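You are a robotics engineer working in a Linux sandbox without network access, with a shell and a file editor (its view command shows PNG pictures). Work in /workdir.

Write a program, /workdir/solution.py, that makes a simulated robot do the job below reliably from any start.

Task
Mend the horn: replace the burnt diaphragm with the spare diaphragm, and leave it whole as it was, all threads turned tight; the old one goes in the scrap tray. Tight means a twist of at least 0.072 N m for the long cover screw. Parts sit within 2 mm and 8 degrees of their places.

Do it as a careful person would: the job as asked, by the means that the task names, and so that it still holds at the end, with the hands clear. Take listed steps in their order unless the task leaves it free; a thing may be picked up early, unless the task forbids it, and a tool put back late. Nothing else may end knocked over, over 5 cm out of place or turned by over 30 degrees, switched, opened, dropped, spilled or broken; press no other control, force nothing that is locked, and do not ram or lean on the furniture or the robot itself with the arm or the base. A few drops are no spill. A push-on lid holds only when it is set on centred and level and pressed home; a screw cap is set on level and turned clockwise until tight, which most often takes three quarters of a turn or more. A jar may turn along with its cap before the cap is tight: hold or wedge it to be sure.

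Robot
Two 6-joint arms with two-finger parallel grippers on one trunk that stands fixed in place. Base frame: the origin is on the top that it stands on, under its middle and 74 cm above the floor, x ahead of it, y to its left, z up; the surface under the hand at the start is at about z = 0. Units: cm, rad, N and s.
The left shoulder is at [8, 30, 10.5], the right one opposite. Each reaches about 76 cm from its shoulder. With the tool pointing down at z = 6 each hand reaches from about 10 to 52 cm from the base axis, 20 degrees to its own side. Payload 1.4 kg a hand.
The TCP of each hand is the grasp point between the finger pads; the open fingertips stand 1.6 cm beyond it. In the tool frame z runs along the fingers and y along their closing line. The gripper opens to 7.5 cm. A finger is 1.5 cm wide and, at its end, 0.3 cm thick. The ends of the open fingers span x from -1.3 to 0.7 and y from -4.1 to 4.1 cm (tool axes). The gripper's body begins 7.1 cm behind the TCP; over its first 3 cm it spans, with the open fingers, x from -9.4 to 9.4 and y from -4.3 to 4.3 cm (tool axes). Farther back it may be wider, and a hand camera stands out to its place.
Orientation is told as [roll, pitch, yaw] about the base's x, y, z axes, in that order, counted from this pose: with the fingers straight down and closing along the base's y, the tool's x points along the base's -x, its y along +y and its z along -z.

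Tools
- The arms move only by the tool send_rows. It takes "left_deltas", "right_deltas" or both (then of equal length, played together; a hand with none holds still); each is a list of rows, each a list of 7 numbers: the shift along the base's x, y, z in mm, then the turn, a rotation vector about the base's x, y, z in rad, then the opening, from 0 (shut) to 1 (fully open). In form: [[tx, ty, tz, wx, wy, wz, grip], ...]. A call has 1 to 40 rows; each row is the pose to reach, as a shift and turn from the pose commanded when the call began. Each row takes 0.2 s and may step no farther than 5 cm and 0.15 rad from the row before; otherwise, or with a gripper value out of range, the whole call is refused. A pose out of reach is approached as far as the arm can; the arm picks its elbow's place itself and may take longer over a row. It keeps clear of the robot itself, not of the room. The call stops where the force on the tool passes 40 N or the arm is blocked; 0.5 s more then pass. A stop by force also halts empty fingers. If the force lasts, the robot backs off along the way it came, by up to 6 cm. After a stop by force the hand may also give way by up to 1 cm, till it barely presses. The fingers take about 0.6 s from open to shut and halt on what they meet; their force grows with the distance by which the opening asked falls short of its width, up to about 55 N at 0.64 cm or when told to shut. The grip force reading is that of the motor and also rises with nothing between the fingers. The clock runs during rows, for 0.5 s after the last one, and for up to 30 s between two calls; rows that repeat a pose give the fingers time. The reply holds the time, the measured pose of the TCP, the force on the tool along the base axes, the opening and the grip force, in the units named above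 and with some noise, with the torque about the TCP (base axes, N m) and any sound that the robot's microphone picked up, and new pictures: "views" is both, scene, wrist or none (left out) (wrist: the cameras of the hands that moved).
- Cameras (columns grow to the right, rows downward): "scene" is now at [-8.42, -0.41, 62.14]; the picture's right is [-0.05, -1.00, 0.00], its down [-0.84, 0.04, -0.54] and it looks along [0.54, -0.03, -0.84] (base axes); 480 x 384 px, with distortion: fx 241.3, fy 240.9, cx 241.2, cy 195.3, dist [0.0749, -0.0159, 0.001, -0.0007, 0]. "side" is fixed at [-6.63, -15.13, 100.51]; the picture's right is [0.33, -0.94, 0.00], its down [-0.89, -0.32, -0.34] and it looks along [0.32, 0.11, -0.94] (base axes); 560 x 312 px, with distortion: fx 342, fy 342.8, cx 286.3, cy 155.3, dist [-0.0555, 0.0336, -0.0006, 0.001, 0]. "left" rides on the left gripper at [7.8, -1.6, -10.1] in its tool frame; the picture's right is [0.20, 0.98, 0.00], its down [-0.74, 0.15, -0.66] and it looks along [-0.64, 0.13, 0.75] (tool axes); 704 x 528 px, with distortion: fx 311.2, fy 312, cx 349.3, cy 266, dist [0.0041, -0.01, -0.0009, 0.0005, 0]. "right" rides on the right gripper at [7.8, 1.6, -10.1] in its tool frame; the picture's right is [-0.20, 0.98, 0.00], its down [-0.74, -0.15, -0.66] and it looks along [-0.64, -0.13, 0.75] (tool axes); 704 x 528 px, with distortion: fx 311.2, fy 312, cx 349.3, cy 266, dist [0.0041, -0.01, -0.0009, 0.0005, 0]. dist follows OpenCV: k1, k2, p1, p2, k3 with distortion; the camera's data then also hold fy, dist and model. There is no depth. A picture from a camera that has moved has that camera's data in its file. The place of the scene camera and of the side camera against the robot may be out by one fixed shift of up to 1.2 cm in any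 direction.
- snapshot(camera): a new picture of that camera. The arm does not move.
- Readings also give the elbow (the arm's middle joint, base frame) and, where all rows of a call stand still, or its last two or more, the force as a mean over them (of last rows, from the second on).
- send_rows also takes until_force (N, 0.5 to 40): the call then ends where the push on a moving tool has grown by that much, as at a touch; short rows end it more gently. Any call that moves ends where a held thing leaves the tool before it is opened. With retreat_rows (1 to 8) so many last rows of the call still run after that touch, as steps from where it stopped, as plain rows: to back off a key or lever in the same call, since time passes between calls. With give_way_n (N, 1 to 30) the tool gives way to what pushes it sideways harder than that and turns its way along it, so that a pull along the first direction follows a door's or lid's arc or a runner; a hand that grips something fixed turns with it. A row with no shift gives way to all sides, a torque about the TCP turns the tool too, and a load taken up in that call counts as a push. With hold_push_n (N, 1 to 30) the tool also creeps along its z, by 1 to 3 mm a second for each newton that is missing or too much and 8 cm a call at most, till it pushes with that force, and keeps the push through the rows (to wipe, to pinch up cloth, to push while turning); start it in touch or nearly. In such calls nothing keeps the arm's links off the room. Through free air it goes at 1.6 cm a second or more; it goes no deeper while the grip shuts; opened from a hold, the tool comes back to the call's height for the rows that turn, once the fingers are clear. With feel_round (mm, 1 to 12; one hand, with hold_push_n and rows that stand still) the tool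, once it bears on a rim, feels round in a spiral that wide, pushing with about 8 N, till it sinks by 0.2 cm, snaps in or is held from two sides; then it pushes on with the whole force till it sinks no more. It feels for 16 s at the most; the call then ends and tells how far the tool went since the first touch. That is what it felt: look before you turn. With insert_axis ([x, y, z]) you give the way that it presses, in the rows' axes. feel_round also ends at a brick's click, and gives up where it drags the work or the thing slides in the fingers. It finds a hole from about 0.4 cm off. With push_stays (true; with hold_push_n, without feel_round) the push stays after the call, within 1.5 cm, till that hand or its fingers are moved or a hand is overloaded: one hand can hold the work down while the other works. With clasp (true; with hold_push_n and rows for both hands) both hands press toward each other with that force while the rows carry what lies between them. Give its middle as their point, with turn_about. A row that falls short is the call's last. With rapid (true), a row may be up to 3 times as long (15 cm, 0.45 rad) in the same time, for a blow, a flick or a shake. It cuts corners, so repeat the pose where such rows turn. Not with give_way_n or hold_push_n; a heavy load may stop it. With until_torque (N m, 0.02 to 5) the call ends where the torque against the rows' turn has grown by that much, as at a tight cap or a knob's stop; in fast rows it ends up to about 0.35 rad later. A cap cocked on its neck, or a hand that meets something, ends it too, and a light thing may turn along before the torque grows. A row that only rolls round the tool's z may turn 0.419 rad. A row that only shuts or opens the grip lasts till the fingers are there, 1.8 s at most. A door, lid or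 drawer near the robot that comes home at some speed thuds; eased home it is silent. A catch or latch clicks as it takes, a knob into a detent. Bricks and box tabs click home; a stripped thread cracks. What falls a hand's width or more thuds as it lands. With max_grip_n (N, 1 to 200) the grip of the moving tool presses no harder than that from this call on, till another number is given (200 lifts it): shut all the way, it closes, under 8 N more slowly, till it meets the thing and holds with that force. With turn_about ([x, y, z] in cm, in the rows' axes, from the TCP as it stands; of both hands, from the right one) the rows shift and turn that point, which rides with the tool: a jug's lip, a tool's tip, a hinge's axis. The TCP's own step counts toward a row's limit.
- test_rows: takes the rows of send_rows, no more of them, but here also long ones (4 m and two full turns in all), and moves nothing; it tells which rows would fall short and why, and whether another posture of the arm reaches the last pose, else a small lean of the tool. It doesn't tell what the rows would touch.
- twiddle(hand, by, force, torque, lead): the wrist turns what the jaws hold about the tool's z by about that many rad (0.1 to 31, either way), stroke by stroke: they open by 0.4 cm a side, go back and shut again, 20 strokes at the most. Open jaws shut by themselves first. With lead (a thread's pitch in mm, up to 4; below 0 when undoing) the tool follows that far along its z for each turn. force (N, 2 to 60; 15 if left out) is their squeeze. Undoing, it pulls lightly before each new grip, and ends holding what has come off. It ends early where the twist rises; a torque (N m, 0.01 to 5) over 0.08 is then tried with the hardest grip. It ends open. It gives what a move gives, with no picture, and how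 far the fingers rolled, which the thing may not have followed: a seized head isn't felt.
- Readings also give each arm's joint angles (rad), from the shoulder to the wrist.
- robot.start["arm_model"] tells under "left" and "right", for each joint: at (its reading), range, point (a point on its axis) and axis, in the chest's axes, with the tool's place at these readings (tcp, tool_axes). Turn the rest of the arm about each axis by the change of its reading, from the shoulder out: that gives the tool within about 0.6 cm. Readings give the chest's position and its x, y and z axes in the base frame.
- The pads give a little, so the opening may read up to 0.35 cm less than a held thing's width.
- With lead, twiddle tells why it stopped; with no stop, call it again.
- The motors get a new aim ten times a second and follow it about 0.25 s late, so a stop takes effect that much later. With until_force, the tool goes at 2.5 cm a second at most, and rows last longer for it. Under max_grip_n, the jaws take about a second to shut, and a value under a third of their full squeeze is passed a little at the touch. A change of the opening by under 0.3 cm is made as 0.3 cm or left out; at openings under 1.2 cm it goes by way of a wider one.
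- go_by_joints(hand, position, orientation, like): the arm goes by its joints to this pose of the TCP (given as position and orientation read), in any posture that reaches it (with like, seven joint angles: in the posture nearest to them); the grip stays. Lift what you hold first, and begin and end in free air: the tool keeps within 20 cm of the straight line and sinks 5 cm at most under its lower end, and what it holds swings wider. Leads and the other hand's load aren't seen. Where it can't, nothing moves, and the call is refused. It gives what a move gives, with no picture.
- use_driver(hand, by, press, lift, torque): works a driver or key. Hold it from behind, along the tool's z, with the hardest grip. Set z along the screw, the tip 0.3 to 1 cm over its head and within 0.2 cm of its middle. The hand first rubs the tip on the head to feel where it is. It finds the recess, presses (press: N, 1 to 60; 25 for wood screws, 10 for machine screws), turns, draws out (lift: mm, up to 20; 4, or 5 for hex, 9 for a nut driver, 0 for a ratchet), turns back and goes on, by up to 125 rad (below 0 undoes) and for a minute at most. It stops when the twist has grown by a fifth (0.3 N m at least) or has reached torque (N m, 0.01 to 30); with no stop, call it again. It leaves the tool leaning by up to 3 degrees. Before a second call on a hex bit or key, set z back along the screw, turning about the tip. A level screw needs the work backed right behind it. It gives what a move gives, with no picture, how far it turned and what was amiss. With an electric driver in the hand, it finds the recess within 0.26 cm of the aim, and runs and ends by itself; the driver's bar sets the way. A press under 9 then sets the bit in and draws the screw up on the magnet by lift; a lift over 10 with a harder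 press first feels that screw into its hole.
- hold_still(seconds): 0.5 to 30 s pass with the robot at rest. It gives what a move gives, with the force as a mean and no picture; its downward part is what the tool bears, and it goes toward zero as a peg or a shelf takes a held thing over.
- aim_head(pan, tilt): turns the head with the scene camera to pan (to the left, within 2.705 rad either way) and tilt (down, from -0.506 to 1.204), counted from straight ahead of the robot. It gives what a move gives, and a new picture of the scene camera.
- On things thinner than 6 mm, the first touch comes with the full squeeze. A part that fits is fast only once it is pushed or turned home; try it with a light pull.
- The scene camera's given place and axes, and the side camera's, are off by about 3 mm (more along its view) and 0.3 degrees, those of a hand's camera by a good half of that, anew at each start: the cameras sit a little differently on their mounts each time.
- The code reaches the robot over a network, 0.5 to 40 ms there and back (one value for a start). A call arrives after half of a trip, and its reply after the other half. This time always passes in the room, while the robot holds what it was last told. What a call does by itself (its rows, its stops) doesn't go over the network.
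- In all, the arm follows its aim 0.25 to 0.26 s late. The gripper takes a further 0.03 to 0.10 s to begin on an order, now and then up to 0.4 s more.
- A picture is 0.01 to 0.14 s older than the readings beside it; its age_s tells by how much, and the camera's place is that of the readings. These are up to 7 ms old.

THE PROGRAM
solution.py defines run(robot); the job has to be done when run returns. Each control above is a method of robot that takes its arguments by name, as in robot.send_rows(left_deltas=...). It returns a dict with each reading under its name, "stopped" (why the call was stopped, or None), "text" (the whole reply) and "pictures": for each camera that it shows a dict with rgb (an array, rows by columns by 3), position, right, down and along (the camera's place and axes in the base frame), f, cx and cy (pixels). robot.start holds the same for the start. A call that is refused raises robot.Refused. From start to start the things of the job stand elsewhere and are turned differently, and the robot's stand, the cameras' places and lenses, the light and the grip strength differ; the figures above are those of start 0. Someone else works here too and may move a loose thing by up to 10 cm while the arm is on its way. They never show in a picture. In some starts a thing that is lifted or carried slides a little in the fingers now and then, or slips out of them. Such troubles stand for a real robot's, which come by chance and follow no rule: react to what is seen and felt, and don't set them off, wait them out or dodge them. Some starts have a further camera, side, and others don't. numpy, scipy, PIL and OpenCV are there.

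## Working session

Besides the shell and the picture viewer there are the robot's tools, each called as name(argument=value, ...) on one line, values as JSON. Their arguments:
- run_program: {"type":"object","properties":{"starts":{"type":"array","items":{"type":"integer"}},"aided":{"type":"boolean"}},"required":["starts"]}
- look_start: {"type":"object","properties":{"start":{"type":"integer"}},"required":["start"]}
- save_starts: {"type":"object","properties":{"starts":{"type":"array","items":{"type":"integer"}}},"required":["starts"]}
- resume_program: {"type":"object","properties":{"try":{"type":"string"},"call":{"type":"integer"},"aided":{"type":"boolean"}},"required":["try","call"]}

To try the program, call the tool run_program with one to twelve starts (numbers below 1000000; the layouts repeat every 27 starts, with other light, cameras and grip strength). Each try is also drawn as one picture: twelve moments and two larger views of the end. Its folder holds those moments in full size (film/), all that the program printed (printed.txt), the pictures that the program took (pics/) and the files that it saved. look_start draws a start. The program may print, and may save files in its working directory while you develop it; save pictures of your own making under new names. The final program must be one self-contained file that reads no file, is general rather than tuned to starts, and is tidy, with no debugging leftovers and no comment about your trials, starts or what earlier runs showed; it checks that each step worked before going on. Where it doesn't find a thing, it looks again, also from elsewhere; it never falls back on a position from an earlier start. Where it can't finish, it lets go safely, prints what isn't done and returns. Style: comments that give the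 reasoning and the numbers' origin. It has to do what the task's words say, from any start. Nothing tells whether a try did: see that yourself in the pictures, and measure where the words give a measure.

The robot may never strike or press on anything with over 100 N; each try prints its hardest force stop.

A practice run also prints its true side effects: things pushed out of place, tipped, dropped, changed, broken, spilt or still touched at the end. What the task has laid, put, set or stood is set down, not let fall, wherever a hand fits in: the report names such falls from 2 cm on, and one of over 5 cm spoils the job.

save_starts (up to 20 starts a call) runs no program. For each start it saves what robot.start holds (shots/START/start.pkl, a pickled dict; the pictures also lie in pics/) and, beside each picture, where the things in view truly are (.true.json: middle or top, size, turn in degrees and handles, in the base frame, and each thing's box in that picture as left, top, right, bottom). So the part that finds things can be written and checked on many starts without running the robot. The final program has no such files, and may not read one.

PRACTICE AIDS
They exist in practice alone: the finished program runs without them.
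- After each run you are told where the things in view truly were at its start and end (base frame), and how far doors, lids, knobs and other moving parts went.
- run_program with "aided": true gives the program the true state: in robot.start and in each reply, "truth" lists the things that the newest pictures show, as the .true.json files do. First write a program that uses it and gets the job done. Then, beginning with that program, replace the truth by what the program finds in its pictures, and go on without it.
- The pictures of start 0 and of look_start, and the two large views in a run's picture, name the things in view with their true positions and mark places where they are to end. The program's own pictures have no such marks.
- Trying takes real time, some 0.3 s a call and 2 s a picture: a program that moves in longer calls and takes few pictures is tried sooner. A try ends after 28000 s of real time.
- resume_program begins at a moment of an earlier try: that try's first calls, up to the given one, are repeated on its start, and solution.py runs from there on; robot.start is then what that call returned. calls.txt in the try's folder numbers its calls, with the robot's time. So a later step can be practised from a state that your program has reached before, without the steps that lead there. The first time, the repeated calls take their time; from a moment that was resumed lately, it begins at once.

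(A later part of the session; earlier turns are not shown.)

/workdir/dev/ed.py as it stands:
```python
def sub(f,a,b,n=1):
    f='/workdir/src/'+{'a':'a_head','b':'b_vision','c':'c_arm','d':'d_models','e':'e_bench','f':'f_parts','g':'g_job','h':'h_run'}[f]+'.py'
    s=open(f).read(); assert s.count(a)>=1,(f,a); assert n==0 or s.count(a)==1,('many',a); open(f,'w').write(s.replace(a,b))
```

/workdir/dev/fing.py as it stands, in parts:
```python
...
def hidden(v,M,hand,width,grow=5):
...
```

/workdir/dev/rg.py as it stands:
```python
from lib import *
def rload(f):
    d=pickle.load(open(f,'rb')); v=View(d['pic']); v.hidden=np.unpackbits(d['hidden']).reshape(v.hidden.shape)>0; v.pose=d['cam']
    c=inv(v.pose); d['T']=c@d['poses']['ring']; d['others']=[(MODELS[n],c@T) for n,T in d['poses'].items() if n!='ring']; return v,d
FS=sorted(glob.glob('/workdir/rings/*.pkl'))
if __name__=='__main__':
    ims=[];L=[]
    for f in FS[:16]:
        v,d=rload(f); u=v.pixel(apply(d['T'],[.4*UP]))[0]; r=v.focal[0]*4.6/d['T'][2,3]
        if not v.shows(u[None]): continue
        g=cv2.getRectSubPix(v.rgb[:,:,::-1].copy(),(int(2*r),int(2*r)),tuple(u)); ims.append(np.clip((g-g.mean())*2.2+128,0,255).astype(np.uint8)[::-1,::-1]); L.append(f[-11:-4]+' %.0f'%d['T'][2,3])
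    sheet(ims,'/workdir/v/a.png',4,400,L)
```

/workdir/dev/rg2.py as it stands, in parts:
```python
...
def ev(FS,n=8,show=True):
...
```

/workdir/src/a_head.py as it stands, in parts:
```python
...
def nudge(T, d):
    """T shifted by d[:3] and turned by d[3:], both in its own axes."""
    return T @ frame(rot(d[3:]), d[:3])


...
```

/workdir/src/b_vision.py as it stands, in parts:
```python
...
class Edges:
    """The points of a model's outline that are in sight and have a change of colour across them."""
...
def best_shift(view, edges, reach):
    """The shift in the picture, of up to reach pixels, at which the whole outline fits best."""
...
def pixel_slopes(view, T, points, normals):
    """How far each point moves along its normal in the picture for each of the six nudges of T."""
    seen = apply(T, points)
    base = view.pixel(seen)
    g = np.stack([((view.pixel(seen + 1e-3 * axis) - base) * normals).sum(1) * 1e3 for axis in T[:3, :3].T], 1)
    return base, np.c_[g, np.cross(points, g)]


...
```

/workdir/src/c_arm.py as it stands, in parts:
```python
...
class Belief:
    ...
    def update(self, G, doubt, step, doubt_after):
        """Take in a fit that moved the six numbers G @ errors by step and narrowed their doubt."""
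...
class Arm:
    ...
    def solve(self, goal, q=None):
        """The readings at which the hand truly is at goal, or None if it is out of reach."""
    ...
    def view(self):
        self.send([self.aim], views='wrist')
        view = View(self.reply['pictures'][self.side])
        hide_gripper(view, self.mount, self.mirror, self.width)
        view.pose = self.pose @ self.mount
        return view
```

```bash
cd /workdir/dev; python - <<'E'
from ed import sub
sub('b','''def best_shift(view, edges, reach):
    """The shift in the picture, of up to reach pixels, at which the whole outline fits best."""
    smooth = cv2.GaussianBlur(view.colour, (0, 0), 1.8)
    slopes = [cv2.Sobel(smooth, -1, dx, 1 - dx) * .6 * ~view.hidden[..., None] for dx in (1, 0)]
''','''def best_shift(view, edges, reach, sharp):
    """The shift in the picture, of up to reach pixels, at which the whole outline fits best.

    If sharp, only sharp edges count, and not the soft shadows that lie round everything.
    """
    smooth, stride = cv2.GaussianBlur(view.colour, (0, 0), 1.8), 1 if sharp else 2
    picture = GAIN * (view.colour - smooth) if sharp else smooth
    slopes = [cv2.Sobel(picture, -1, dx, 1 - dx) * .6 * ~view.hidden[..., None] for dx in (1, 0)]
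''')
sub('b','np.s_[v:v + 2 * reach + 1:2, u:u + 2 * reach + 1:2]','np.s_[v:v + 2 * reach + 1:stride, u:u + 2 * reach + 1:stride]')
sub('b','np.array([2. * column - reach, 2. * row - reach])','stride * np.array([column, row]) - reach')
sub('b','''        if unsure > 9 and start is None:
            wanted = edges.normals @ best_shift(view, edges, int(min(unsure, 70)))
            self.pose = nudge(guess, np.linalg.solve(J.T @ J / 50 + known, J.T @ wanted / 50))
        for reach in (9, 7, 5, 4, 3, 2.5, 2.5)[0 if unsure > 5 else 2:]:
''','''        for reach, sharp in ((70, False), (14, True)) if unsure > 9 and start is None else ():
            edges = Edges(view, solids, self.pose, others)
            if len(edges.points) < 12:
                return
            _, J = pixel_slopes(view, self.pose, edges.points, edges.normals)
            wanted = edges.normals @ best_shift(view, edges, int(min(unsure, reach)), sharp)
            self.pose = nudge(self.pose, np.linalg.solve(
                J.T @ J / 50 + known, J.T @ wanted / 50 + known @ gap(self.pose, guess)))
        for reach in REACH[0 if unsure > 5 else 2:]:
''')
sub('b','class View:','GAIN=1.5\nREACH=(9, 7, 5, 4, 3, 2.5, 2.5)\nclass View:')
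E
cat > rg3.py <<'E'
from rg2 import *
for p in eval(sys.argv[1]):
    print(p); lib.__dict__.update(p); t=time.time(); ev(FS,5); print(time.time()-t)
E
(python rg3.py "[dict(GAIN=1.5),dict(GAIN=3)]" > o1.txt &  python rg3.py "[dict(GAIN=1.5,REACH=(5,4,3,2.5,2.5)),dict(GAIN=3,REACH=(5,4,3,2.5,2.5))]" > o2.txt; wait); cat o1.txt o2.txt
```

```text
{'GAIN': 1.5}
s10_281 ok 5 sh 0.73 bad 0.00 fp 0.39 | s10_283 ok 5 sh 0.76 bad 0.00 fp 0.34 | s10_285 ok 5 sh 0.76 bad 0.00 fp 0.38
s10_287 ok 5 sh 0.55 bad 0.00 fp 0.32 | s10_289 ok 5 sh 0.52 bad 0.00 fp 0.29 | s10_291 ok 5 sh 0.63 bad 0.00 fp 0.42
s10_293 ok 3 sh 0.61 bad 0.44 fp 0.46 | s10_295 ok 5 sh 0.53 bad 0.00 fp 0.36 | s10_297 ok 4 sh 0.67 bad 0.41 fp 0.34
s10_299 ok 5 sh 0.56 bad 0.00 fp 0.61 | s10_301 ok 4 sh 0.68 bad 0.40 fp 0.43 | s10_303 ok 5 sh 0.60 bad 0.00 fp 0.34
36.39557433128357
{'GAIN': 3}
s10_281 ok 4 sh 0.73 bad 0.39 fp 0.39 | s10_283 ok 5 sh 0.76 bad 0.00 fp 0.38 | s10_285 ok 5 sh 0.76 bad 0.00 fp 0.36
s10_287 ok 5 sh 0.54 bad 0.00 fp 0.33 | s10_289 ok 3 sh 0.52 bad 0.35 fp 0.29 | s10_291 ok 5 sh 0.63 bad 0.00 fp 0.42
s10_293 ok 5 sh 0.61 bad 0.00 fp 0.46 | s10_295 ok 3 sh 0.52 bad 0.34 fp 0.31 | s10_297 ok 4 sh 0.68 bad 0.32 fp 0.23
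s10_299 ok 5 sh 0.56 bad 0.00 fp 0.61 | s10_301 ok 3 sh 0.68 bad 0.38 fp 0.31 | s10_303 ok 5 sh 0.59 bad 0.00 fp 0.34
36.94285440444946
{'GAIN': 1.5, 'REACH': (5, 4, 3, 2.5, 2.5)}
s10_281 ok 5 sh 0.73 bad 0.00 fp 0.38 | s10_283 ok 5 sh 0.76 bad 0.00 fp 0.34 | s10_285 ok 5 sh 0.77 bad 0.00 fp 0.40
s10_287 ok 4 sh 0.55 bad 0.47 fp 0.32 | s10_289 ok 5 sh 0.52 bad 0.00 fp 0.29 | s10_291 ok 5 sh 0.61 bad 0.00 fp 0.40
s10_293 ok 4 sh 0.59 bad 0.37 fp 0.48 | s10_295 ok 3 sh 0.51 bad 0.54 fp 0.29 | s10_297 ok 4 sh 0.59 bad 0.39 fp 0.38
s10_299 ok 5 sh 0.56 bad 0.00 fp 0.61 | s10_301 ok 4 sh 0.69 bad 0.34 fp 0.42 | s10_303 ok 5 sh 0.58 bad 0.00 fp 0.34
30.07270646095276
{'GAIN': 3, 'REACH': (5, 4, 3, 2.5, 2.5)}
s10_281 ok 4 sh 0.73 bad 0.40 fp 0.38 | s10_283 ok 4 sh 0.76 bad 0.39 fp 0.38 | s10_285 ok 5 sh 0.78 bad 0.00 fp 0.33
s10_287 ok 3 sh 0.55 bad 0.47 fp 0.32 | s10_289 ok 3 sh 0.53 bad 0.34 fp 0.29 | s10_291 ok 5 sh 0.61 bad 0.00 fp 0.40
s10_293 ok 5 sh 0.60 bad 0.00 fp 0.48 | s10_295 ok 3 sh 0.51 bad 0.28 fp 0.27 | s10_297 ok 4 sh 0.58 bad 0.34 fp 0.38
s10_299 ok 5 sh 0.56 bad 0.00 fp 0.61 | s10_301 ok 3 sh 0.68 bad 0.40 fp 0.35 | s10_303 ok 4 sh 0.58 bad 0.47 fp 0.34
31.76223874092102
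```

```bash
cd /workdir && ls && wc -l src/*.py && cat src/a_head.py && cat src/b_vision.py
```

```text
dev
pics
rings
runs
shots
solution.py
src
src_bak1
src_bak2
src_old
start0
v
    78 src/a_head.py
   493 src/b_vision.py
   436 src/c_arm.py
    65 src/d_models.py
   264 src/e_bench.py
   297 src/f_parts.py
   306 src/g_job.py
    17 src/h_run.py
  1956 total
import collections
import contextlib
import itertools

import cv2
import numpy as np
from scipy.spatial.distance import cdist


# ---------------------------------------------------------------- geometry
# Poses are 4 x 4 matrices; lengths are in cm and angles in rad throughout.

UP = np.array([0., 0., 1.])


def rot(w):
    return cv2.Rodrigues(np.array(w, float))[0]


def rotvec(R):
    sine = np.array([R[2, 1] - R[1, 2], R[0, 2] - R[2, 0], R[1, 0] - R[0, 1]]) / 2
    size = np.linalg.norm(sine)
    angle = np.arctan2(size, (np.trace(R) - 1) / 2)
    return sine * angle / max(size, 1e-12) if angle < 3 else cv2.Rodrigues(np.array(R))[0].ravel()


def frame(R=np.eye(3), p=(0, 0, 0)):
    T = np.eye(4)
    T[:3, :3], T[:3, 3] = R, p
    return T


def shift(x=0., y=0., z=0.):
    return frame(p=(x, y, z))


def upright(p, yaw=0.):
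    return frame(rot(yaw * UP), p)


def inv(T):
    return frame(T[:3, :3].T, -T[:3, :3].T @ T[:3, 3])


def apply(T, points):
    return np.asarray(points, float) @ T[:3, :3].T + T[:3, 3]


def nudge(T, d):
    """T shifted by d[:3] and turned by d[3:], both in its own axes."""
    return T @ frame(rot(d[3:]), d[:3])


def gap(A, B):
    """The nudge that takes A to B."""
    D = inv(A) @ B
    return np.r_[D[:3, 3], rotvec(D[:3, :3])]


def blend(A, B, share):
    return nudge(A, share * gap(A, B))


def yaw_of(T):
    return np.arctan2(T[1, 0], T[0, 0])


def heading_of(hand):
    return np.arctan2(-hand[0, 1], hand[1, 1])


def wrap(angle):
    return (angle + np.pi) % (2 * np.pi) - np.pi


def hand_pose(p, heading, tilt):
    """TCP at p, closing line level, fingers leaning by tilt from straight down toward heading."""
    return frame(rot(heading * UP) @ rot([0, -tilt, 0]) @ np.diag([-1., 1., -1.]), p)


# ---------------------------------------------------------------- pictures

GAIN=1.5
REACH=(9, 7, 5, 4, 3, 2.5, 2.5)
class View:
    """One picture with its lens. Colours are kept as (brightness, blueness, redness)."""

    def __init__(self, picture):
        self.focal = np.array([picture['f'], picture.get('fy', picture['f'])])
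        self.centre = np.array([picture['cx'], picture['cy']])
        self.dist = np.array(picture.get('dist', np.zeros(5)), float)
        u, _, vt = np.linalg.svd(np.array([picture[k] for k in ('right', 'down', 'along')], float).T)
        self.pose = frame(u @ vt, picture['position'])
        # Most of the brighter pixels are table; scaling them to its colour evens out light and cast.
        pixels = picture['rgb'][::4, ::4].reshape(-1, 3)
        bright = pixels[np.argsort(pixels.sum(1))[len(pixels) * 6 // 10:len(pixels) * 9 // 10]]
        self.rgb = (picture['rgb'] * ([170, 163, 135] / np.median(bright, axis=0))).astype(np.float32)
        r, g, b = np.moveaxis(self.rgb, 2, 0)
        self.colour = cv2.GaussianBlur(np.dstack([.3 * r + .5 * g + .2 * b, b - (r + g) / 2, r - g]), (0, 0), .7)
        self.light = cv2.blur(self.colour[..., 0], (9, 9))
        self.hidden = np.zeros(r.shape, bool)
        self.gauged = []        # the arms whose pose this picture has confirmed so far

    def pixel(self, points):
        """Pixels of points in the camera's axes (OpenCV's lens model)."""
        a, b = np.moveaxis(points[..., :2] / np.maximum(points[..., 2:], .1), -1, 0)
        k1, k2, p1, p2, k3 = self.dist
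        r2 = np.minimum(a * a + b * b, 3.)
        k = 1 + r2 * (k1 + r2 * (k2 + r2 * k3))
        return np.stack([a * k + 2 * p1 * a * b + p2 * (r2 + 2 * a * a),
                         b * k + p1 * (r2 + 2 * b * b) + 2 * p2 * a * b], -1) * self.focal + self.centre

    def ray(self, pixels):
        pixels = np.asarray(pixels, float)
        ray = np.concatenate([(pixels - self.centre) / self.focal, np.ones_like(pixels[..., :1])], -1)
        for _ in range(6):
            ray[..., :2] += (pixels - self.pixel(ray)) / self.focal
        return ray

    def shows(self, pixels, border=4):
        rows, columns = self.hidden.shape
        u, v = np.round(pixels).astype(int).T
        inside = (u >= border) & (v >= border) & (u < columns - border) & (v < rows - border)
        return inside & ~self.hidden[v.clip(0, rows - 1), u.clip(0, columns - 1)]

    def sample(self, pixels):
        pixels = pixels.astype(np.float32)
        return cv2.remap(self.colour, pixels[..., 0], pixels[..., 1], cv2.INTER_LINEAR,
                         borderMode=cv2.BORDER_REPLICATE)


# Mean and spread of each material's (brightness, blueness, redness), read off the pictures.
MATERIALS = {
    'table': ((150, -30, 6), (40, 11, 4)), 'black': ((30, -2, 0), (12, 5, 4)),
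    'steel': ((115, -15, 3), (40, 22, 6)), 'chrome': ((120, -8, 0), (60, 12, 6)),
    'bright': ((145, -20, 3), (35, 12, 6)), 'gold': ((95, -45, 10), (50, 20, 10)),
    'blue': ((62, 46, -20), (22, 14, 9)), 'red': ((85, -50, 100), (30, 20, 25)),
    'wood': ((115, -56, 28), (30, 12, 6)), 'yellow': ((130, -125, 40), (30, 25, 15)),
    'green': ((65, -15, -46), (22, 12, 14)), 'pink': ((155, -26, 50), (35, 12, 12))}
MEAN, SPREAD = np.array(list(MATERIALS.values()), float).transpose(1, 0, 2)
BLACK, STEEL, SHINY, BLUE = (list(MATERIALS).index(name) for name in ('black', 'steel', 'bright', 'blue'))
COLOURED = [BLACK, *range(BLUE, len(MATERIALS))]


def labels(view):
    """The material that each pixel looks most like. Shade changes the brightness but hardly the hue."""
    hue, hues = (colour[..., 1:] / (colour[..., :1] + 15) * [1, 1.5] for colour in (view.colour, MEAN))
    label = ((hue[:, :, None] - hues) ** 2).sum(3).argmin(2)
    plain = label < BLUE
    label[plain] = np.where(view.colour[plain, 0] < 100, BLACK, 0)
    return label


def line_points(a, b, step):
    """Points along a line, each with the line's direction: rows of six."""
    length = np.linalg.norm(b - a)
    shares = np.linspace(0, 1, int(length / step) + 3)[1:-1, None]
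    return np.c_[a + shares * (b - a), 0 * shares + (b - a) / length]


def grazing(eye, centre, radius):
    """The two directions from a circle's centre to where lines from eye touch it."""
    away = eye - centre
    swing = np.arccos(min(1, radius / np.linalg.norm(away)))
    return [np.array([np.cos(a), np.sin(a)]) for a in np.arctan2(away[1], away[0]) + np.array([swing, -swing])]


def slab(eye, rays, low, high):
    a, b = (low - eye) / rays, (high - eye) / rays
    return np.minimum(a, b), np.maximum(a, b)


class Box:
    """A box between x, y and z limits whose edges are rounded by fillet.

    Outline points lie step apart and keep trim away from the corners; with step 0 it only hides things.
    """

    def __init__(self, material, x, y, z, fillet=0., trim=0., step=.3):
        self.material = list(MATERIALS).index(material)
        limits = np.array([(-e, e) if np.isscalar(e) else e for e in (x, y, z)], float)
        self.middle, self.core = limits.mean(1), np.ptp(limits, axis=1) / 2 - fillet
        self.fillet, self.trim, self.step = fillet, trim, step
        self.faces = np.eye(3)
        if fillet:
            slants = [[np.cos(a), np.sin(a), 0] for a in np.pi / 8 * np.array([1, 2, 3, 5, 6, 7])]
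            self.faces = np.vstack([self.faces] + [np.roll(slants, k, axis=1) for k in range(3)])

    def hit(self, eye, rays):
        """How far along each ray it is met; inf where it is missed."""
        half = abs(self.faces) @ self.core + self.fillet
        enter, leave = slab(self.faces @ (eye - self.middle), rays @ self.faces.T, -half, half)
        enter, leave = enter.max(1), leave.min(1)
        return np.where((enter < leave) & (enter > 0), enter, np.inf)

    def outline(self, eye):
        parts = [np.zeros((0, 6))]
        for k, signs in itertools.product(range(3 if self.step else 0), itertools.product((1, -1), repeat=2)):
            others = [(k + 1) % 3, (k + 2) % 3]
            corner = self.core[others] * signs
            outs = grazing((eye - self.middle)[others], corner, self.fillet) if self.fillet else [np.zeros(2)]
            for out in outs:
                if (out * signs >= 0).all() and self.core[k] > self.trim:
                    a, b = [np.roll([end * (self.core[k] - self.trim), *(corner + self.fillet * out)], k)
                            for end in (-1, 1)]
                    parts.append(line_points(self.middle + a, self.middle + b, self.step))
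        return np.vstack(parts)

    def distance(self, points):
        beyond = abs(points - self.middle) - self.core
        return np.linalg.norm(np.maximum(beyond, 0), axis=1) + np.minimum(beyond.max(1), 0) - self.fillet

    def corners(self):
        return self.middle + (self.core + self.fillet) * list(itertools.product((1, -1), repeat=3))


class Drum:
    """An upright cylinder, or with a bore a tube.

    edges names those that show as sharp lines: top, bottom, sides, inner top (i), inner bottom (j).
    """

    def __init__(self, material, radius, z, at=(0, 0), bore=0., edges='tbs', step=.3):
        self.material = list(MATERIALS).index(material)
        self.radius, self.z, self.at = radius, z, np.array(at, float)
        self.bore, self.edges, self.step = bore, edges, step

    def hit(self, eye, rays):
        def within(radius):
            o, d = eye[:2] - self.at, rays[:, :2]
            a, b = (d * d).sum(1), d @ o
            root = b * b - a * (o @ o - radius ** 2)
            half = np.sqrt(np.maximum(root, 0))
            return np.where(root > 0, (-b - half) / a, np.inf), np.where(root > 0, (half - b) / a, -np.inf)

        (a, b), (c, d) = slab(eye[2], rays[:, 2], *self.z), within(self.radius)
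        enter, leave = np.maximum(a, c), np.minimum(b, d)
        if self.bore:
            a, b = within(self.bore)
            enter = np.where((enter > a) & (enter < b), b, enter)
        return np.where((enter < leave) & (enter > 0), enter, np.inf)

    def outline(self, eye):
        parts, (low, high) = [np.zeros((0, 6))], self.z
        for name, radius, z in (('t', self.radius, high), ('b', self.radius, low),
                                ('i', self.bore, high), ('j', self.bore, low)):
            if name in self.edges:
                a = np.linspace(0, 2 * np.pi, max(16, int(2 * np.pi * radius / self.step)), endpoint=False)
                c, s = np.cos(a), np.sin(a)
                parts.append(np.c_[self.at + radius * np.c_[c, s], 0 * a + z, -s, c, 0 * a])
        for out in grazing(eye[:2], self.at, self.radius) if 's' in self.edges else []:
            foot = self.at + self.radius * out
            parts.append(line_points(np.r_[foot, low], np.r_[foot, high], self.step))
        return np.vstack(parts)

    def distance(self, points):
        beyond = np.c_[np.linalg.norm(points[:, :2] - self.at, axis=1) - self.radius,
                       np.maximum(self.z[0] - points[:, 2], points[:, 2] - self.z[1])]
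        return np.linalg.norm(np.maximum(beyond, 0), axis=1) + np.minimum(beyond.max(1), 0)

    def corners(self):
        angles = np.linspace(0, 2 * np.pi, 8 if self.radius > 1 else 3, endpoint=False)
        return np.array([[*self.at + self.radius * np.array([np.cos(a), np.sin(a)]), z] for a in angles for z in self.z])


class Rod(Drum):
    """A thin shiny drum. It mirrors the room, so it is found by its width and not by its colour."""

    def __init__(self, radius, z):
        super().__init__('chrome', radius, z, edges='')


def cast(scene, rays):
    """Depth and material of the first solid on each ray; scene lists (solids, their pose in the camera)."""
    depth, material = np.full(len(rays), np.inf), np.zeros(len(rays), int)
    for solids, T in scene:
        eye, turned = inv(T)[:3, 3], rays @ T[:3, :3] + 1e-9
        for solid in solids:
            reach = solid.hit(eye, turned)
            material[reach < depth] = solid.material
            depth = np.minimum(depth, reach)
    return depth, material


class Edges:
    """The points of a model's outline that are in sight and have a change of colour across them."""

    def __init__(self, view, solids, T, others=()):
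        rows = np.vstack([s.outline(inv(T)[:3, 3]) for s in solids])
        seen = apply(T, rows[:, :3])
        rows = rows[(seen[:, 2] > 2) & view.shows(view.pixel(seen))]
        seen = apply(T, rows[:, :3])
        pixels = view.pixel(seen)
        along = view.pixel(apply(T, rows[:, :3] + .01 * rows[:, 3:])) - pixels
        normals = np.c_[-along[:, 1], along[:, 0]] / (np.linalg.norm(along, axis=1, keepdims=True) + 1e-9)
        # Rays 0.4 and 2 px to either side tell whether the edge is hidden, and what lies beside it.
        rays, across = seen / seen[:, 2:], np.c_[normals / view.focal, np.zeros(len(rows))]
        depth, material = cast([(solids, T), *others], np.vstack([rays + k * across for k in (.4, -.4, 2, -2)]))
        depth, material = depth.reshape(4, -1)[:2], material.reshape(4, -1)
        keep = (depth.max(0) > seen[:, 2] - .15) & (depth.min(0) > seen[:, 2] - .6)
        keep &= (material[0] == material[2]) & (material[1] == material[3])
        # The steel plate mirrors what stands on it, so no edge shows at the foot of that.
        keep &= ~((material[:2] == STEEL).any(0) & (rows[:, 2] < .3))
        shiny = keep & np.isin(material[:2], (SHINY, BLUE)).any(0)
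        step = MEAN[material[0]] - MEAN[material[1]]
        weights = step / (SPREAD[material[0]] ** 2 + SPREAD[material[1]] ** 2)
        contrast = (weights * step).sum(1)
        keep = keep & (contrast > 2) | shiny
        self.points, self.pixels, self.normals = rows[keep, :3], pixels[keep], normals[keep]
        # The expected step scores 1; in shade, where all steps are smaller, they count for more.
        expected = (MEAN[material[0], 0] + MEAN[material[1], 0])[keep] / 2
        light = view.light[tuple(np.round(self.pixels).astype(int).T[::-1])]
        self.weights = weights[keep] * (np.clip((expected + 25) / (light + 25), .8, 1.7) / (contrast[keep] + 1e-9))[:, None]
        # Bright metal may be lighter or darker than what is beside it: a step either way will do.
        self.shiny = shiny[keep]
        self.weights[self.shiny] = np.outer(5 / (light[self.shiny] + 25), [1, .5, 0])


def match(view, pixels, normals, weights, reach, either=False):
    """For each point the nearby picture edge along its normal, and how much it is trusted (0 to 1)."""
    offsets = np.arange(-reach, reach + .01, .5)
    across, along = normals[:, None], np.c_[normals[:, 1], -normals[:, 0]][:, None]
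    at = pixels[:, None] + offsets[:, None] * across
    step = sum(view.sample(at + k * along + 1.2 * across) - view.sample(at + k * along - 1.2 * across)
               for k in (-1.5, 0, 1.5)) / 3
    step *= weights[:, None]
    strength = np.where(np.reshape(either, (-1, 1)), np.linalg.norm(step, axis=2), step.sum(2))
    before, here, after = strength[:, :-2], strength[:, 1:-1], strength[:, 2:]
    score = np.where((here >= before) & (here > after),
                     np.minimum(here, .6) * (1 - .5 * (offsets[1:-1] / reach) ** 2), -1)
    best = np.arange(len(pixels)), score.argmax(1)
    bend = np.minimum(before[best] - 2 * here[best] + after[best], -1e-6)
    offset = offsets[1:-1][best[1]] + .25 * (before[best] - after[best]) / bend
    trust = np.where(score[best] > 0, np.clip((here[best] - .1) / .3, 0, 1), 0)
    return pixels + np.where(trust > 0, offset, 0)[:, None] * normals, trust


def match_rod(view, rod, T, others, reach):
    """Points on a rod's axis, their normals and places in the picture, and how much these are trusted."""
    points = np.outer(np.arange(*rod.z, .2)[1:], UP)
    seen = apply(T, points)
    pixels = view.pixel(seen)
    along = (pixels[-1] - pixels[0]) / np.linalg.norm(pixels[-1] - pixels[0])
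    normal = np.array([-along[1], along[0]])
    half = np.linalg.norm(view.pixel(seen + rod.radius * np.cross(T[:3, 2], seen) /
                                     np.linalg.norm(np.cross(T[:3, 2], seen), axis=1, keepdims=True)) - pixels, axis=1)
    offsets, across = np.arange(-reach, reach + .01, .25), np.arange(-reach - 12, reach + 12, .5)
    at = pixels[:, None] + across[:, None] * normal
    change = sum(view.sample(at + k * along + .5 * normal) - view.sample(at + k * along - .5 * normal)
                 for k in (-2, 0, 2)) / 3
    # The rod is a band in which the colour keeps changing, with calm on both sides; blur widens it by 1.5 px.
    busy = 1 - np.exp(-((change * [1, 1.5, 2]) ** 2).sum(2) / 4 ** 2)
    beyond = abs(across - offsets[:, None]) - half[:, None, None] - 1.5
    score = (busy[:, None] * -np.sin(np.pi * np.clip(beyond / 4, -1, 1))).sum(2)
    free = view.shows(pixels - 5 * normal) & view.shows(pixels + 5 * normal)
    free &= cast(others, seen / seen[:, 2:])[0] > seen[:, 2]
    score = cv2.blur(score * free[:, None], (1, 11))
    trust = np.clip(score.max(1) / 3, 0, 1) * free
    return points, np.tile(normal, (len(points), 1)), pixels + offsets[score.argmax(1), None] * normal, trust


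def best_shift(view, edges, reach, sharp):
    """The shift in the picture, of up to reach pixels, at which the whole outline fits best.

    If sharp, only sharp edges count, and not the soft shadows that lie round everything.
    """
    smooth, stride = cv2.GaussianBlur(view.colour, (0, 0), 1.8), 1 if sharp else 2
    picture = GAIN * (view.colour - smooth) if sharp else smooth
    slopes = [cv2.Sobel(picture, -1, dx, 1 - dx) * .6 * ~view.hidden[..., None] for dx in (1, 0)]
    gx, gy = [np.pad(g, ((reach, reach), (reach, reach), (0, 0))) for g in slopes]
    some = slice(None, None, max(1, len(edges.pixels) // 200))
    score = 0
    for (u, v), (nx, ny), w, either in zip(np.round(edges.pixels[some]).astype(int), edges.normals[some],
                                           edges.weights[some], edges.shiny[some]):
        window = np.s_[v:v + 2 * reach + 1:stride, u:u + 2 * reach + 1:stride]
        step = (gx[window] * nx + gy[window] * ny) * w
        score = score + np.clip(np.linalg.norm(step, axis=2) if either else step.sum(2), -.15, .45)
    row, column = np.unravel_index(score.argmax(), score.shape)
    return stride * np.array([column, row]) - reach


def pixel_slopes(view, T, points, normals):
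    """How far each point moves along its normal in the picture for each of the six nudges of T."""
    seen = apply(T, points)
    base = view.pixel(seen)
    g = np.stack([((view.pixel(seen + 1e-3 * axis) - base) * normals).sum(1) * 1e3 for axis in T[:3, :3].T], 1)
    return base, np.c_[g, np.cross(points, g)]


class Fit:
    """The pose of a model in the camera that puts its outline on the picture's edges.

    guess and doubt (its covariance) are what is known beforehand. share is the part of the outline
    that ends within a pixel of an edge, count the number of such points.
    """
    # Neighbouring points err alike, so each counts as a measurement good to 0.8 px only.
    NOISE = .8

    def __init__(self, view, solids, guess, doubt, others=(), start=None):
        self.pose, self.prior, self.doubt = guess if start is None else start, doubt, doubt
        self.share, self.count, self.needed = 0., 0, .45
        known = np.linalg.inv(doubt)
        edges = Edges(view, solids, self.pose, others)
        if len(edges.points) < 12:
            return
        _, J = pixel_slopes(view, self.pose, edges.points, edges.normals)
        unsure = 3 * np.sqrt(((J @ doubt) * J).sum(1).max())
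        # In the wrong place up to 0.4 of an outline meets edges by chance, and more if it may roam.
        self.needed = np.interp(unsure, (10, 30), (.45, .56))
        for reach, sharp in ((70, False), (14, True)) if unsure > 9 and start is None else ():
            edges = Edges(view, solids, self.pose, others)
            if len(edges.points) < 12:
                return
            _, J = pixel_slopes(view, self.pose, edges.points, edges.normals)
            wanted = edges.normals @ best_shift(view, edges, int(min(unsure, reach)), sharp)
            self.pose = nudge(self.pose, np.linalg.solve(
                J.T @ J / 50 + known, J.T @ wanted / 50 + known @ gap(self.pose, guess)))
        for reach in REACH[0 if unsure > 5 else 2:]:
            edges = Edges(view, solids, self.pose, others)
            if len(edges.points) < 12:
                return
            found = [(edges.points, edges.normals, *match(view, edges.pixels, edges.normals, edges.weights, reach, edges.shiny))]
            found += [match_rod(view, solid, self.pose, others, reach) for solid in solids if isinstance(solid, Rod)]
            points, normals, aims, trust = (np.concatenate(part) for part in zip(*found))
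            for _ in range(3):
                pixels, J = pixel_slopes(view, self.pose, points, normals)
                miss = ((aims - pixels) * normals).sum(1)
                weight = trust / (1 + (4 * miss / reach) ** 2) ** 2 / (self.NOISE * reach / 2.5) ** 2
                info = J.T @ (J * weight[:, None]) + known
                self.pose = nudge(self.pose, np.linalg.solve(
                    info, J.T @ (weight * miss) + known @ gap(self.pose, guess)))
        self.good, self.points = (trust > .3) & (abs(miss) < 1), points
        self.doubt, self.count = np.linalg.inv(info), int(self.good.sum())
        self.share = self.good[:len(edges.points)].mean()

    def sound(self):
        return self.share > self.needed and self.count >= 18


def tab_turn(view, solids, T, others):
    """By how much a diaphragm fitted at T is turned wrong; 0 unless its tabs clearly fit better elsewhere.

    Its round outline fits at any turn, and a fit may lay one side of a tab on the other side.
    """
    turns, scores = np.radians(np.arange(-30, 31, 1.5)), []
    for turn in turns:
        edges = Edges(view, solids, T @ upright(0 * UP, turn), others)
        tabs = np.linalg.norm(edges.points[:, :2], axis=1) > 2.85
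        if tabs.sum() < 3:
            scores.append(0)
            continue
        aims, trust = match(view, edges.pixels[tabs], edges.normals[tabs], edges.weights[tabs], 2, edges.shiny[tabs])
        scores.append(trust @ np.exp(-((aims - edges.pixels[tabs]) ** 2).sum(1) / 1.5) / (tabs.sum() + 10))
    here = np.max(scores, where=abs(turns) < .06, initial=.25)
    return turns[np.argmax(scores)] if max(scores) > 1.3 * here else 0


# The two fingers as a hand camera sees them: corners in the right tool's axes, y counted from the
# finger's inner face (measured from the pictures). The left hand is the mirror image.
FINGER_OUTLINES = (
    np.array([[-4.93, -.22, -3.15], [-.7, -.01, 1.66], [.49, -.06, 1.87], [.64, -.28, 1.74],
              [.65, -.75, -1.02], [.57, -2.36, -4.7], [.42, -2.49, -6.74]]),
    np.array([[.58, 2.5, -6.1], [.61, 2.5, -5.22], [.63, .74, -1.02], [.63, .26, 1.78],
              [.39, .02, 2.05], [-1.08, -.04, 1.14], [-6.37, .3, -4.77]]))


def finger_outlines(mirror, width):
    return [(outline + [0, side * width / 2, 0]) * [1, mirror, 1] for side, outline in zip((-1, 1), FINGER_OUTLINES)]


def hide_gripper(view, mount, mirror, width):
    """Mark the part of a hand camera's picture that the gripper itself covers."""
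    w = width / 2
    first, second = finger_outlines(mirror, width)
    slide = np.array([[.5, -2.5 - w, -6.7], [.6, 3.7 - w, -6.2], [-2, 3.7 - w, -6.2], [.6, 3.7 - w, -7.6],
                      [.5, -2.5 - w, -7.2]]) * [1, mirror, 1]
    root = np.array([[.6, 2.5 + w, -6.1], [-6, 3.2 + w, -5.5], [-8, 3.2 + w, -7.2], [-8, w, -7.2],
                     [.6, w, -6.1]]) * [1, mirror, 1]
    body = np.array([[x, y, z] for x, z in ((.7, -7.4), (-8, -7), (2, -12)) for y in (4.4, -4.4)])
    mask = np.zeros(view.hidden.shape, np.uint8)
    for corners in (first, second, slide, body, np.vstack([first[[0, 5, 6]], slide[:1]]),
                    np.vstack([second[[0, 6]], root])):
        pixels = view.pixel(apply(inv(mount), corners)).round().astype(np.int32)
        cv2.fillPoly(mask, [pixels if corners is first or corners is second else cv2.convexHull(pixels)], 1)
    mask[470:, 150:560] = 1
    view.hidden = cv2.dilate(mask, cv2.getStructuringElement(cv2.MORPH_ELLIPSE, (11, 11))) > 0


def fit_mount(view, given, mirror, width):
    """Where the camera really sits in the tool's axes: a millimetre or two from the given place."""
    points, directions = [], []
    for outline in finger_outlines(mirror, width):
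        for a, b in zip(outline, outline[1:]):
            length = np.linalg.norm(b - a)
            for share in np.linspace(0, 1, max(2, int(length / .15)) + 2)[1:-1]:
                if (a + share * (b - a))[0] > -3:
                    points.append(apply(inv(given), a + share * (b - a)))
                    directions.append(given[:3, :3].T @ (b - a) / length)
    points, directions = np.array(points), np.array(directions)
    T, known = np.eye(4), np.diag(np.r_[[.2] * 3, [.004] * 3] ** -2)
    for reach in (10, 8, 6, 4, 3, 2.5, 2.5):
        pixels = view.pixel(apply(T, points))
        along = view.pixel(apply(T, points + .01 * directions)) - pixels
        normals = mirror * np.c_[-along[:, 1], along[:, 0]] / np.linalg.norm(along, axis=1, keepdims=True)
        aims, trust = match(view, pixels, normals, np.tile([1 / 90, 0, 0], (len(points), 1)), reach)
        for _ in range(3):
            pixels, J = pixel_slopes(view, T, points, normals)
            miss = ((aims - pixels) * normals).sum(1)
            weight = trust / (1 + (4 * miss / reach) ** 2) ** 2 / (reach / 2.5) ** 2
            T = nudge(T, np.linalg.solve(J.T @ (J * weight[:, None]) + known,
                                         J.T @ (weight * miss) + known @ gap(T, np.eye(4))))
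    return given @ inv(T)


def patches(view, label, colour, height, areas):
    """The places, at that height, of the patches of that colour and size."""
    mask = (label == list(MATERIALS).index(colour)) & ~view.hidden
    _, _, stats, centres = cv2.connectedComponentsWithStats(mask.astype(np.uint8))
    rays = view.ray(centres[1:]) @ view.pose[:3, :3].T
    depths = (height - view.pose[2, 3]) / np.minimum(rays[:, 2], -1e-3)
    sizes = stats[1:, cv2.CC_STAT_AREA] * depths ** 2 / view.focal.prod()
    return (view.pose[:3, 3] + rays * depths[:, None])[(depths > 0) & (sizes > areas[0]) & (sizes < areas[1])]


def dark_rings(view, gleaming):
    """Poses, the likeliest first, at which the table shows a diaphragm's dark ring and its red tab.

    The picture is redrawn as a map at the height of the ring's top. The ring has to be darker than
    what is round most of it and, if gleaming, than its middle.
    """
    step = .35
    grid = np.moveaxis(np.mgrid[0:62:step, -62:62:step, 1:2][..., 0], 0, -1)
    seen = apply(inv(view.pose), grid)
    pixels = view.pixel(seen)
    shown = view.shows(pixels.reshape(-1, 2)).reshape(grid.shape[:2]) & (seen[..., 2] > 2)
    light, _, red = np.moveaxis(view.sample(pixels), 2, 0)

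    def around(values, radius, count):
        return np.array([np.roll(values, np.round(-radius / step * np.array([np.cos(a), np.sin(a)])).astype(int), (0, 1))
                         for a in np.linspace(0, 2 * np.pi, count, endpoint=False)])

    shade = np.where(shown, np.log(light + 20), np.nan)
    ring = around(shade, 2.3, 12)
    score = np.quantile(np.nan_to_num(around(shade, 3.9, 12) - ring), .4, axis=0)
    if gleaming:
        score = np.minimum(score, np.median(np.nan_to_num(around(shade, .5, 4).max(0) - ring), axis=0))
    score = cv2.blur(score, (3, 3))
    peaks = np.argwhere((score > .15) & (score == cv2.dilate(score, np.ones((15, 15)))))
    redness = np.max([around(shown * red / (light + 20), radius, 36) for radius in (2.7, 3.1, 3.5)], axis=0)
    return [upright(grid[i, j] - UP, np.radians(90 + 10 * redness[:, i, j].argmax()))
            for i, j in sorted(peaks, key=lambda peak: -score[tuple(peak)])]


def agreement(view, label, scene):
    """How much of the solids in scene has their colours in the picture, each colour counting alike."""
    corners = view.pixel(np.vstack([apply(T, solid.corners()) for solids, T in scene for solid in solids]))
    pixels = np.stack(np.meshgrid(*np.linspace(corners.min(0), corners.max(0), 40).T), -1).reshape(-1, 2)
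    pixels = pixels[view.shows(pixels)]
    material = cast(scene, view.ray(pixels))[1]
    found = label[tuple(pixels.round().astype(int).T[::-1])]
    shares = [np.mean(found[material == k] == k) for k in COLOURED if (material == k).sum() > 5]
    return np.mean(shares) if shares else 1.


def hide_spheres(view, spheres):
    """Mark the part of the picture that these spheres (base axes) cover, with 1 cm to spare."""
    mask, seen = np.zeros(view.hidden.shape, np.uint8), apply(inv(view.pose), spheres[:, :3])
    for point, pixel, radius in zip(seen, view.pixel(seen), spheres[:, 3] + 1):
        if point[2] > max(radius, .6 * np.linalg.norm(point[:2])):
            cv2.circle(mask, pixel.round().astype(int), int(view.focal[0] * radius / point[2]), 1, -1)
    view.hidden |= mask > 0
```

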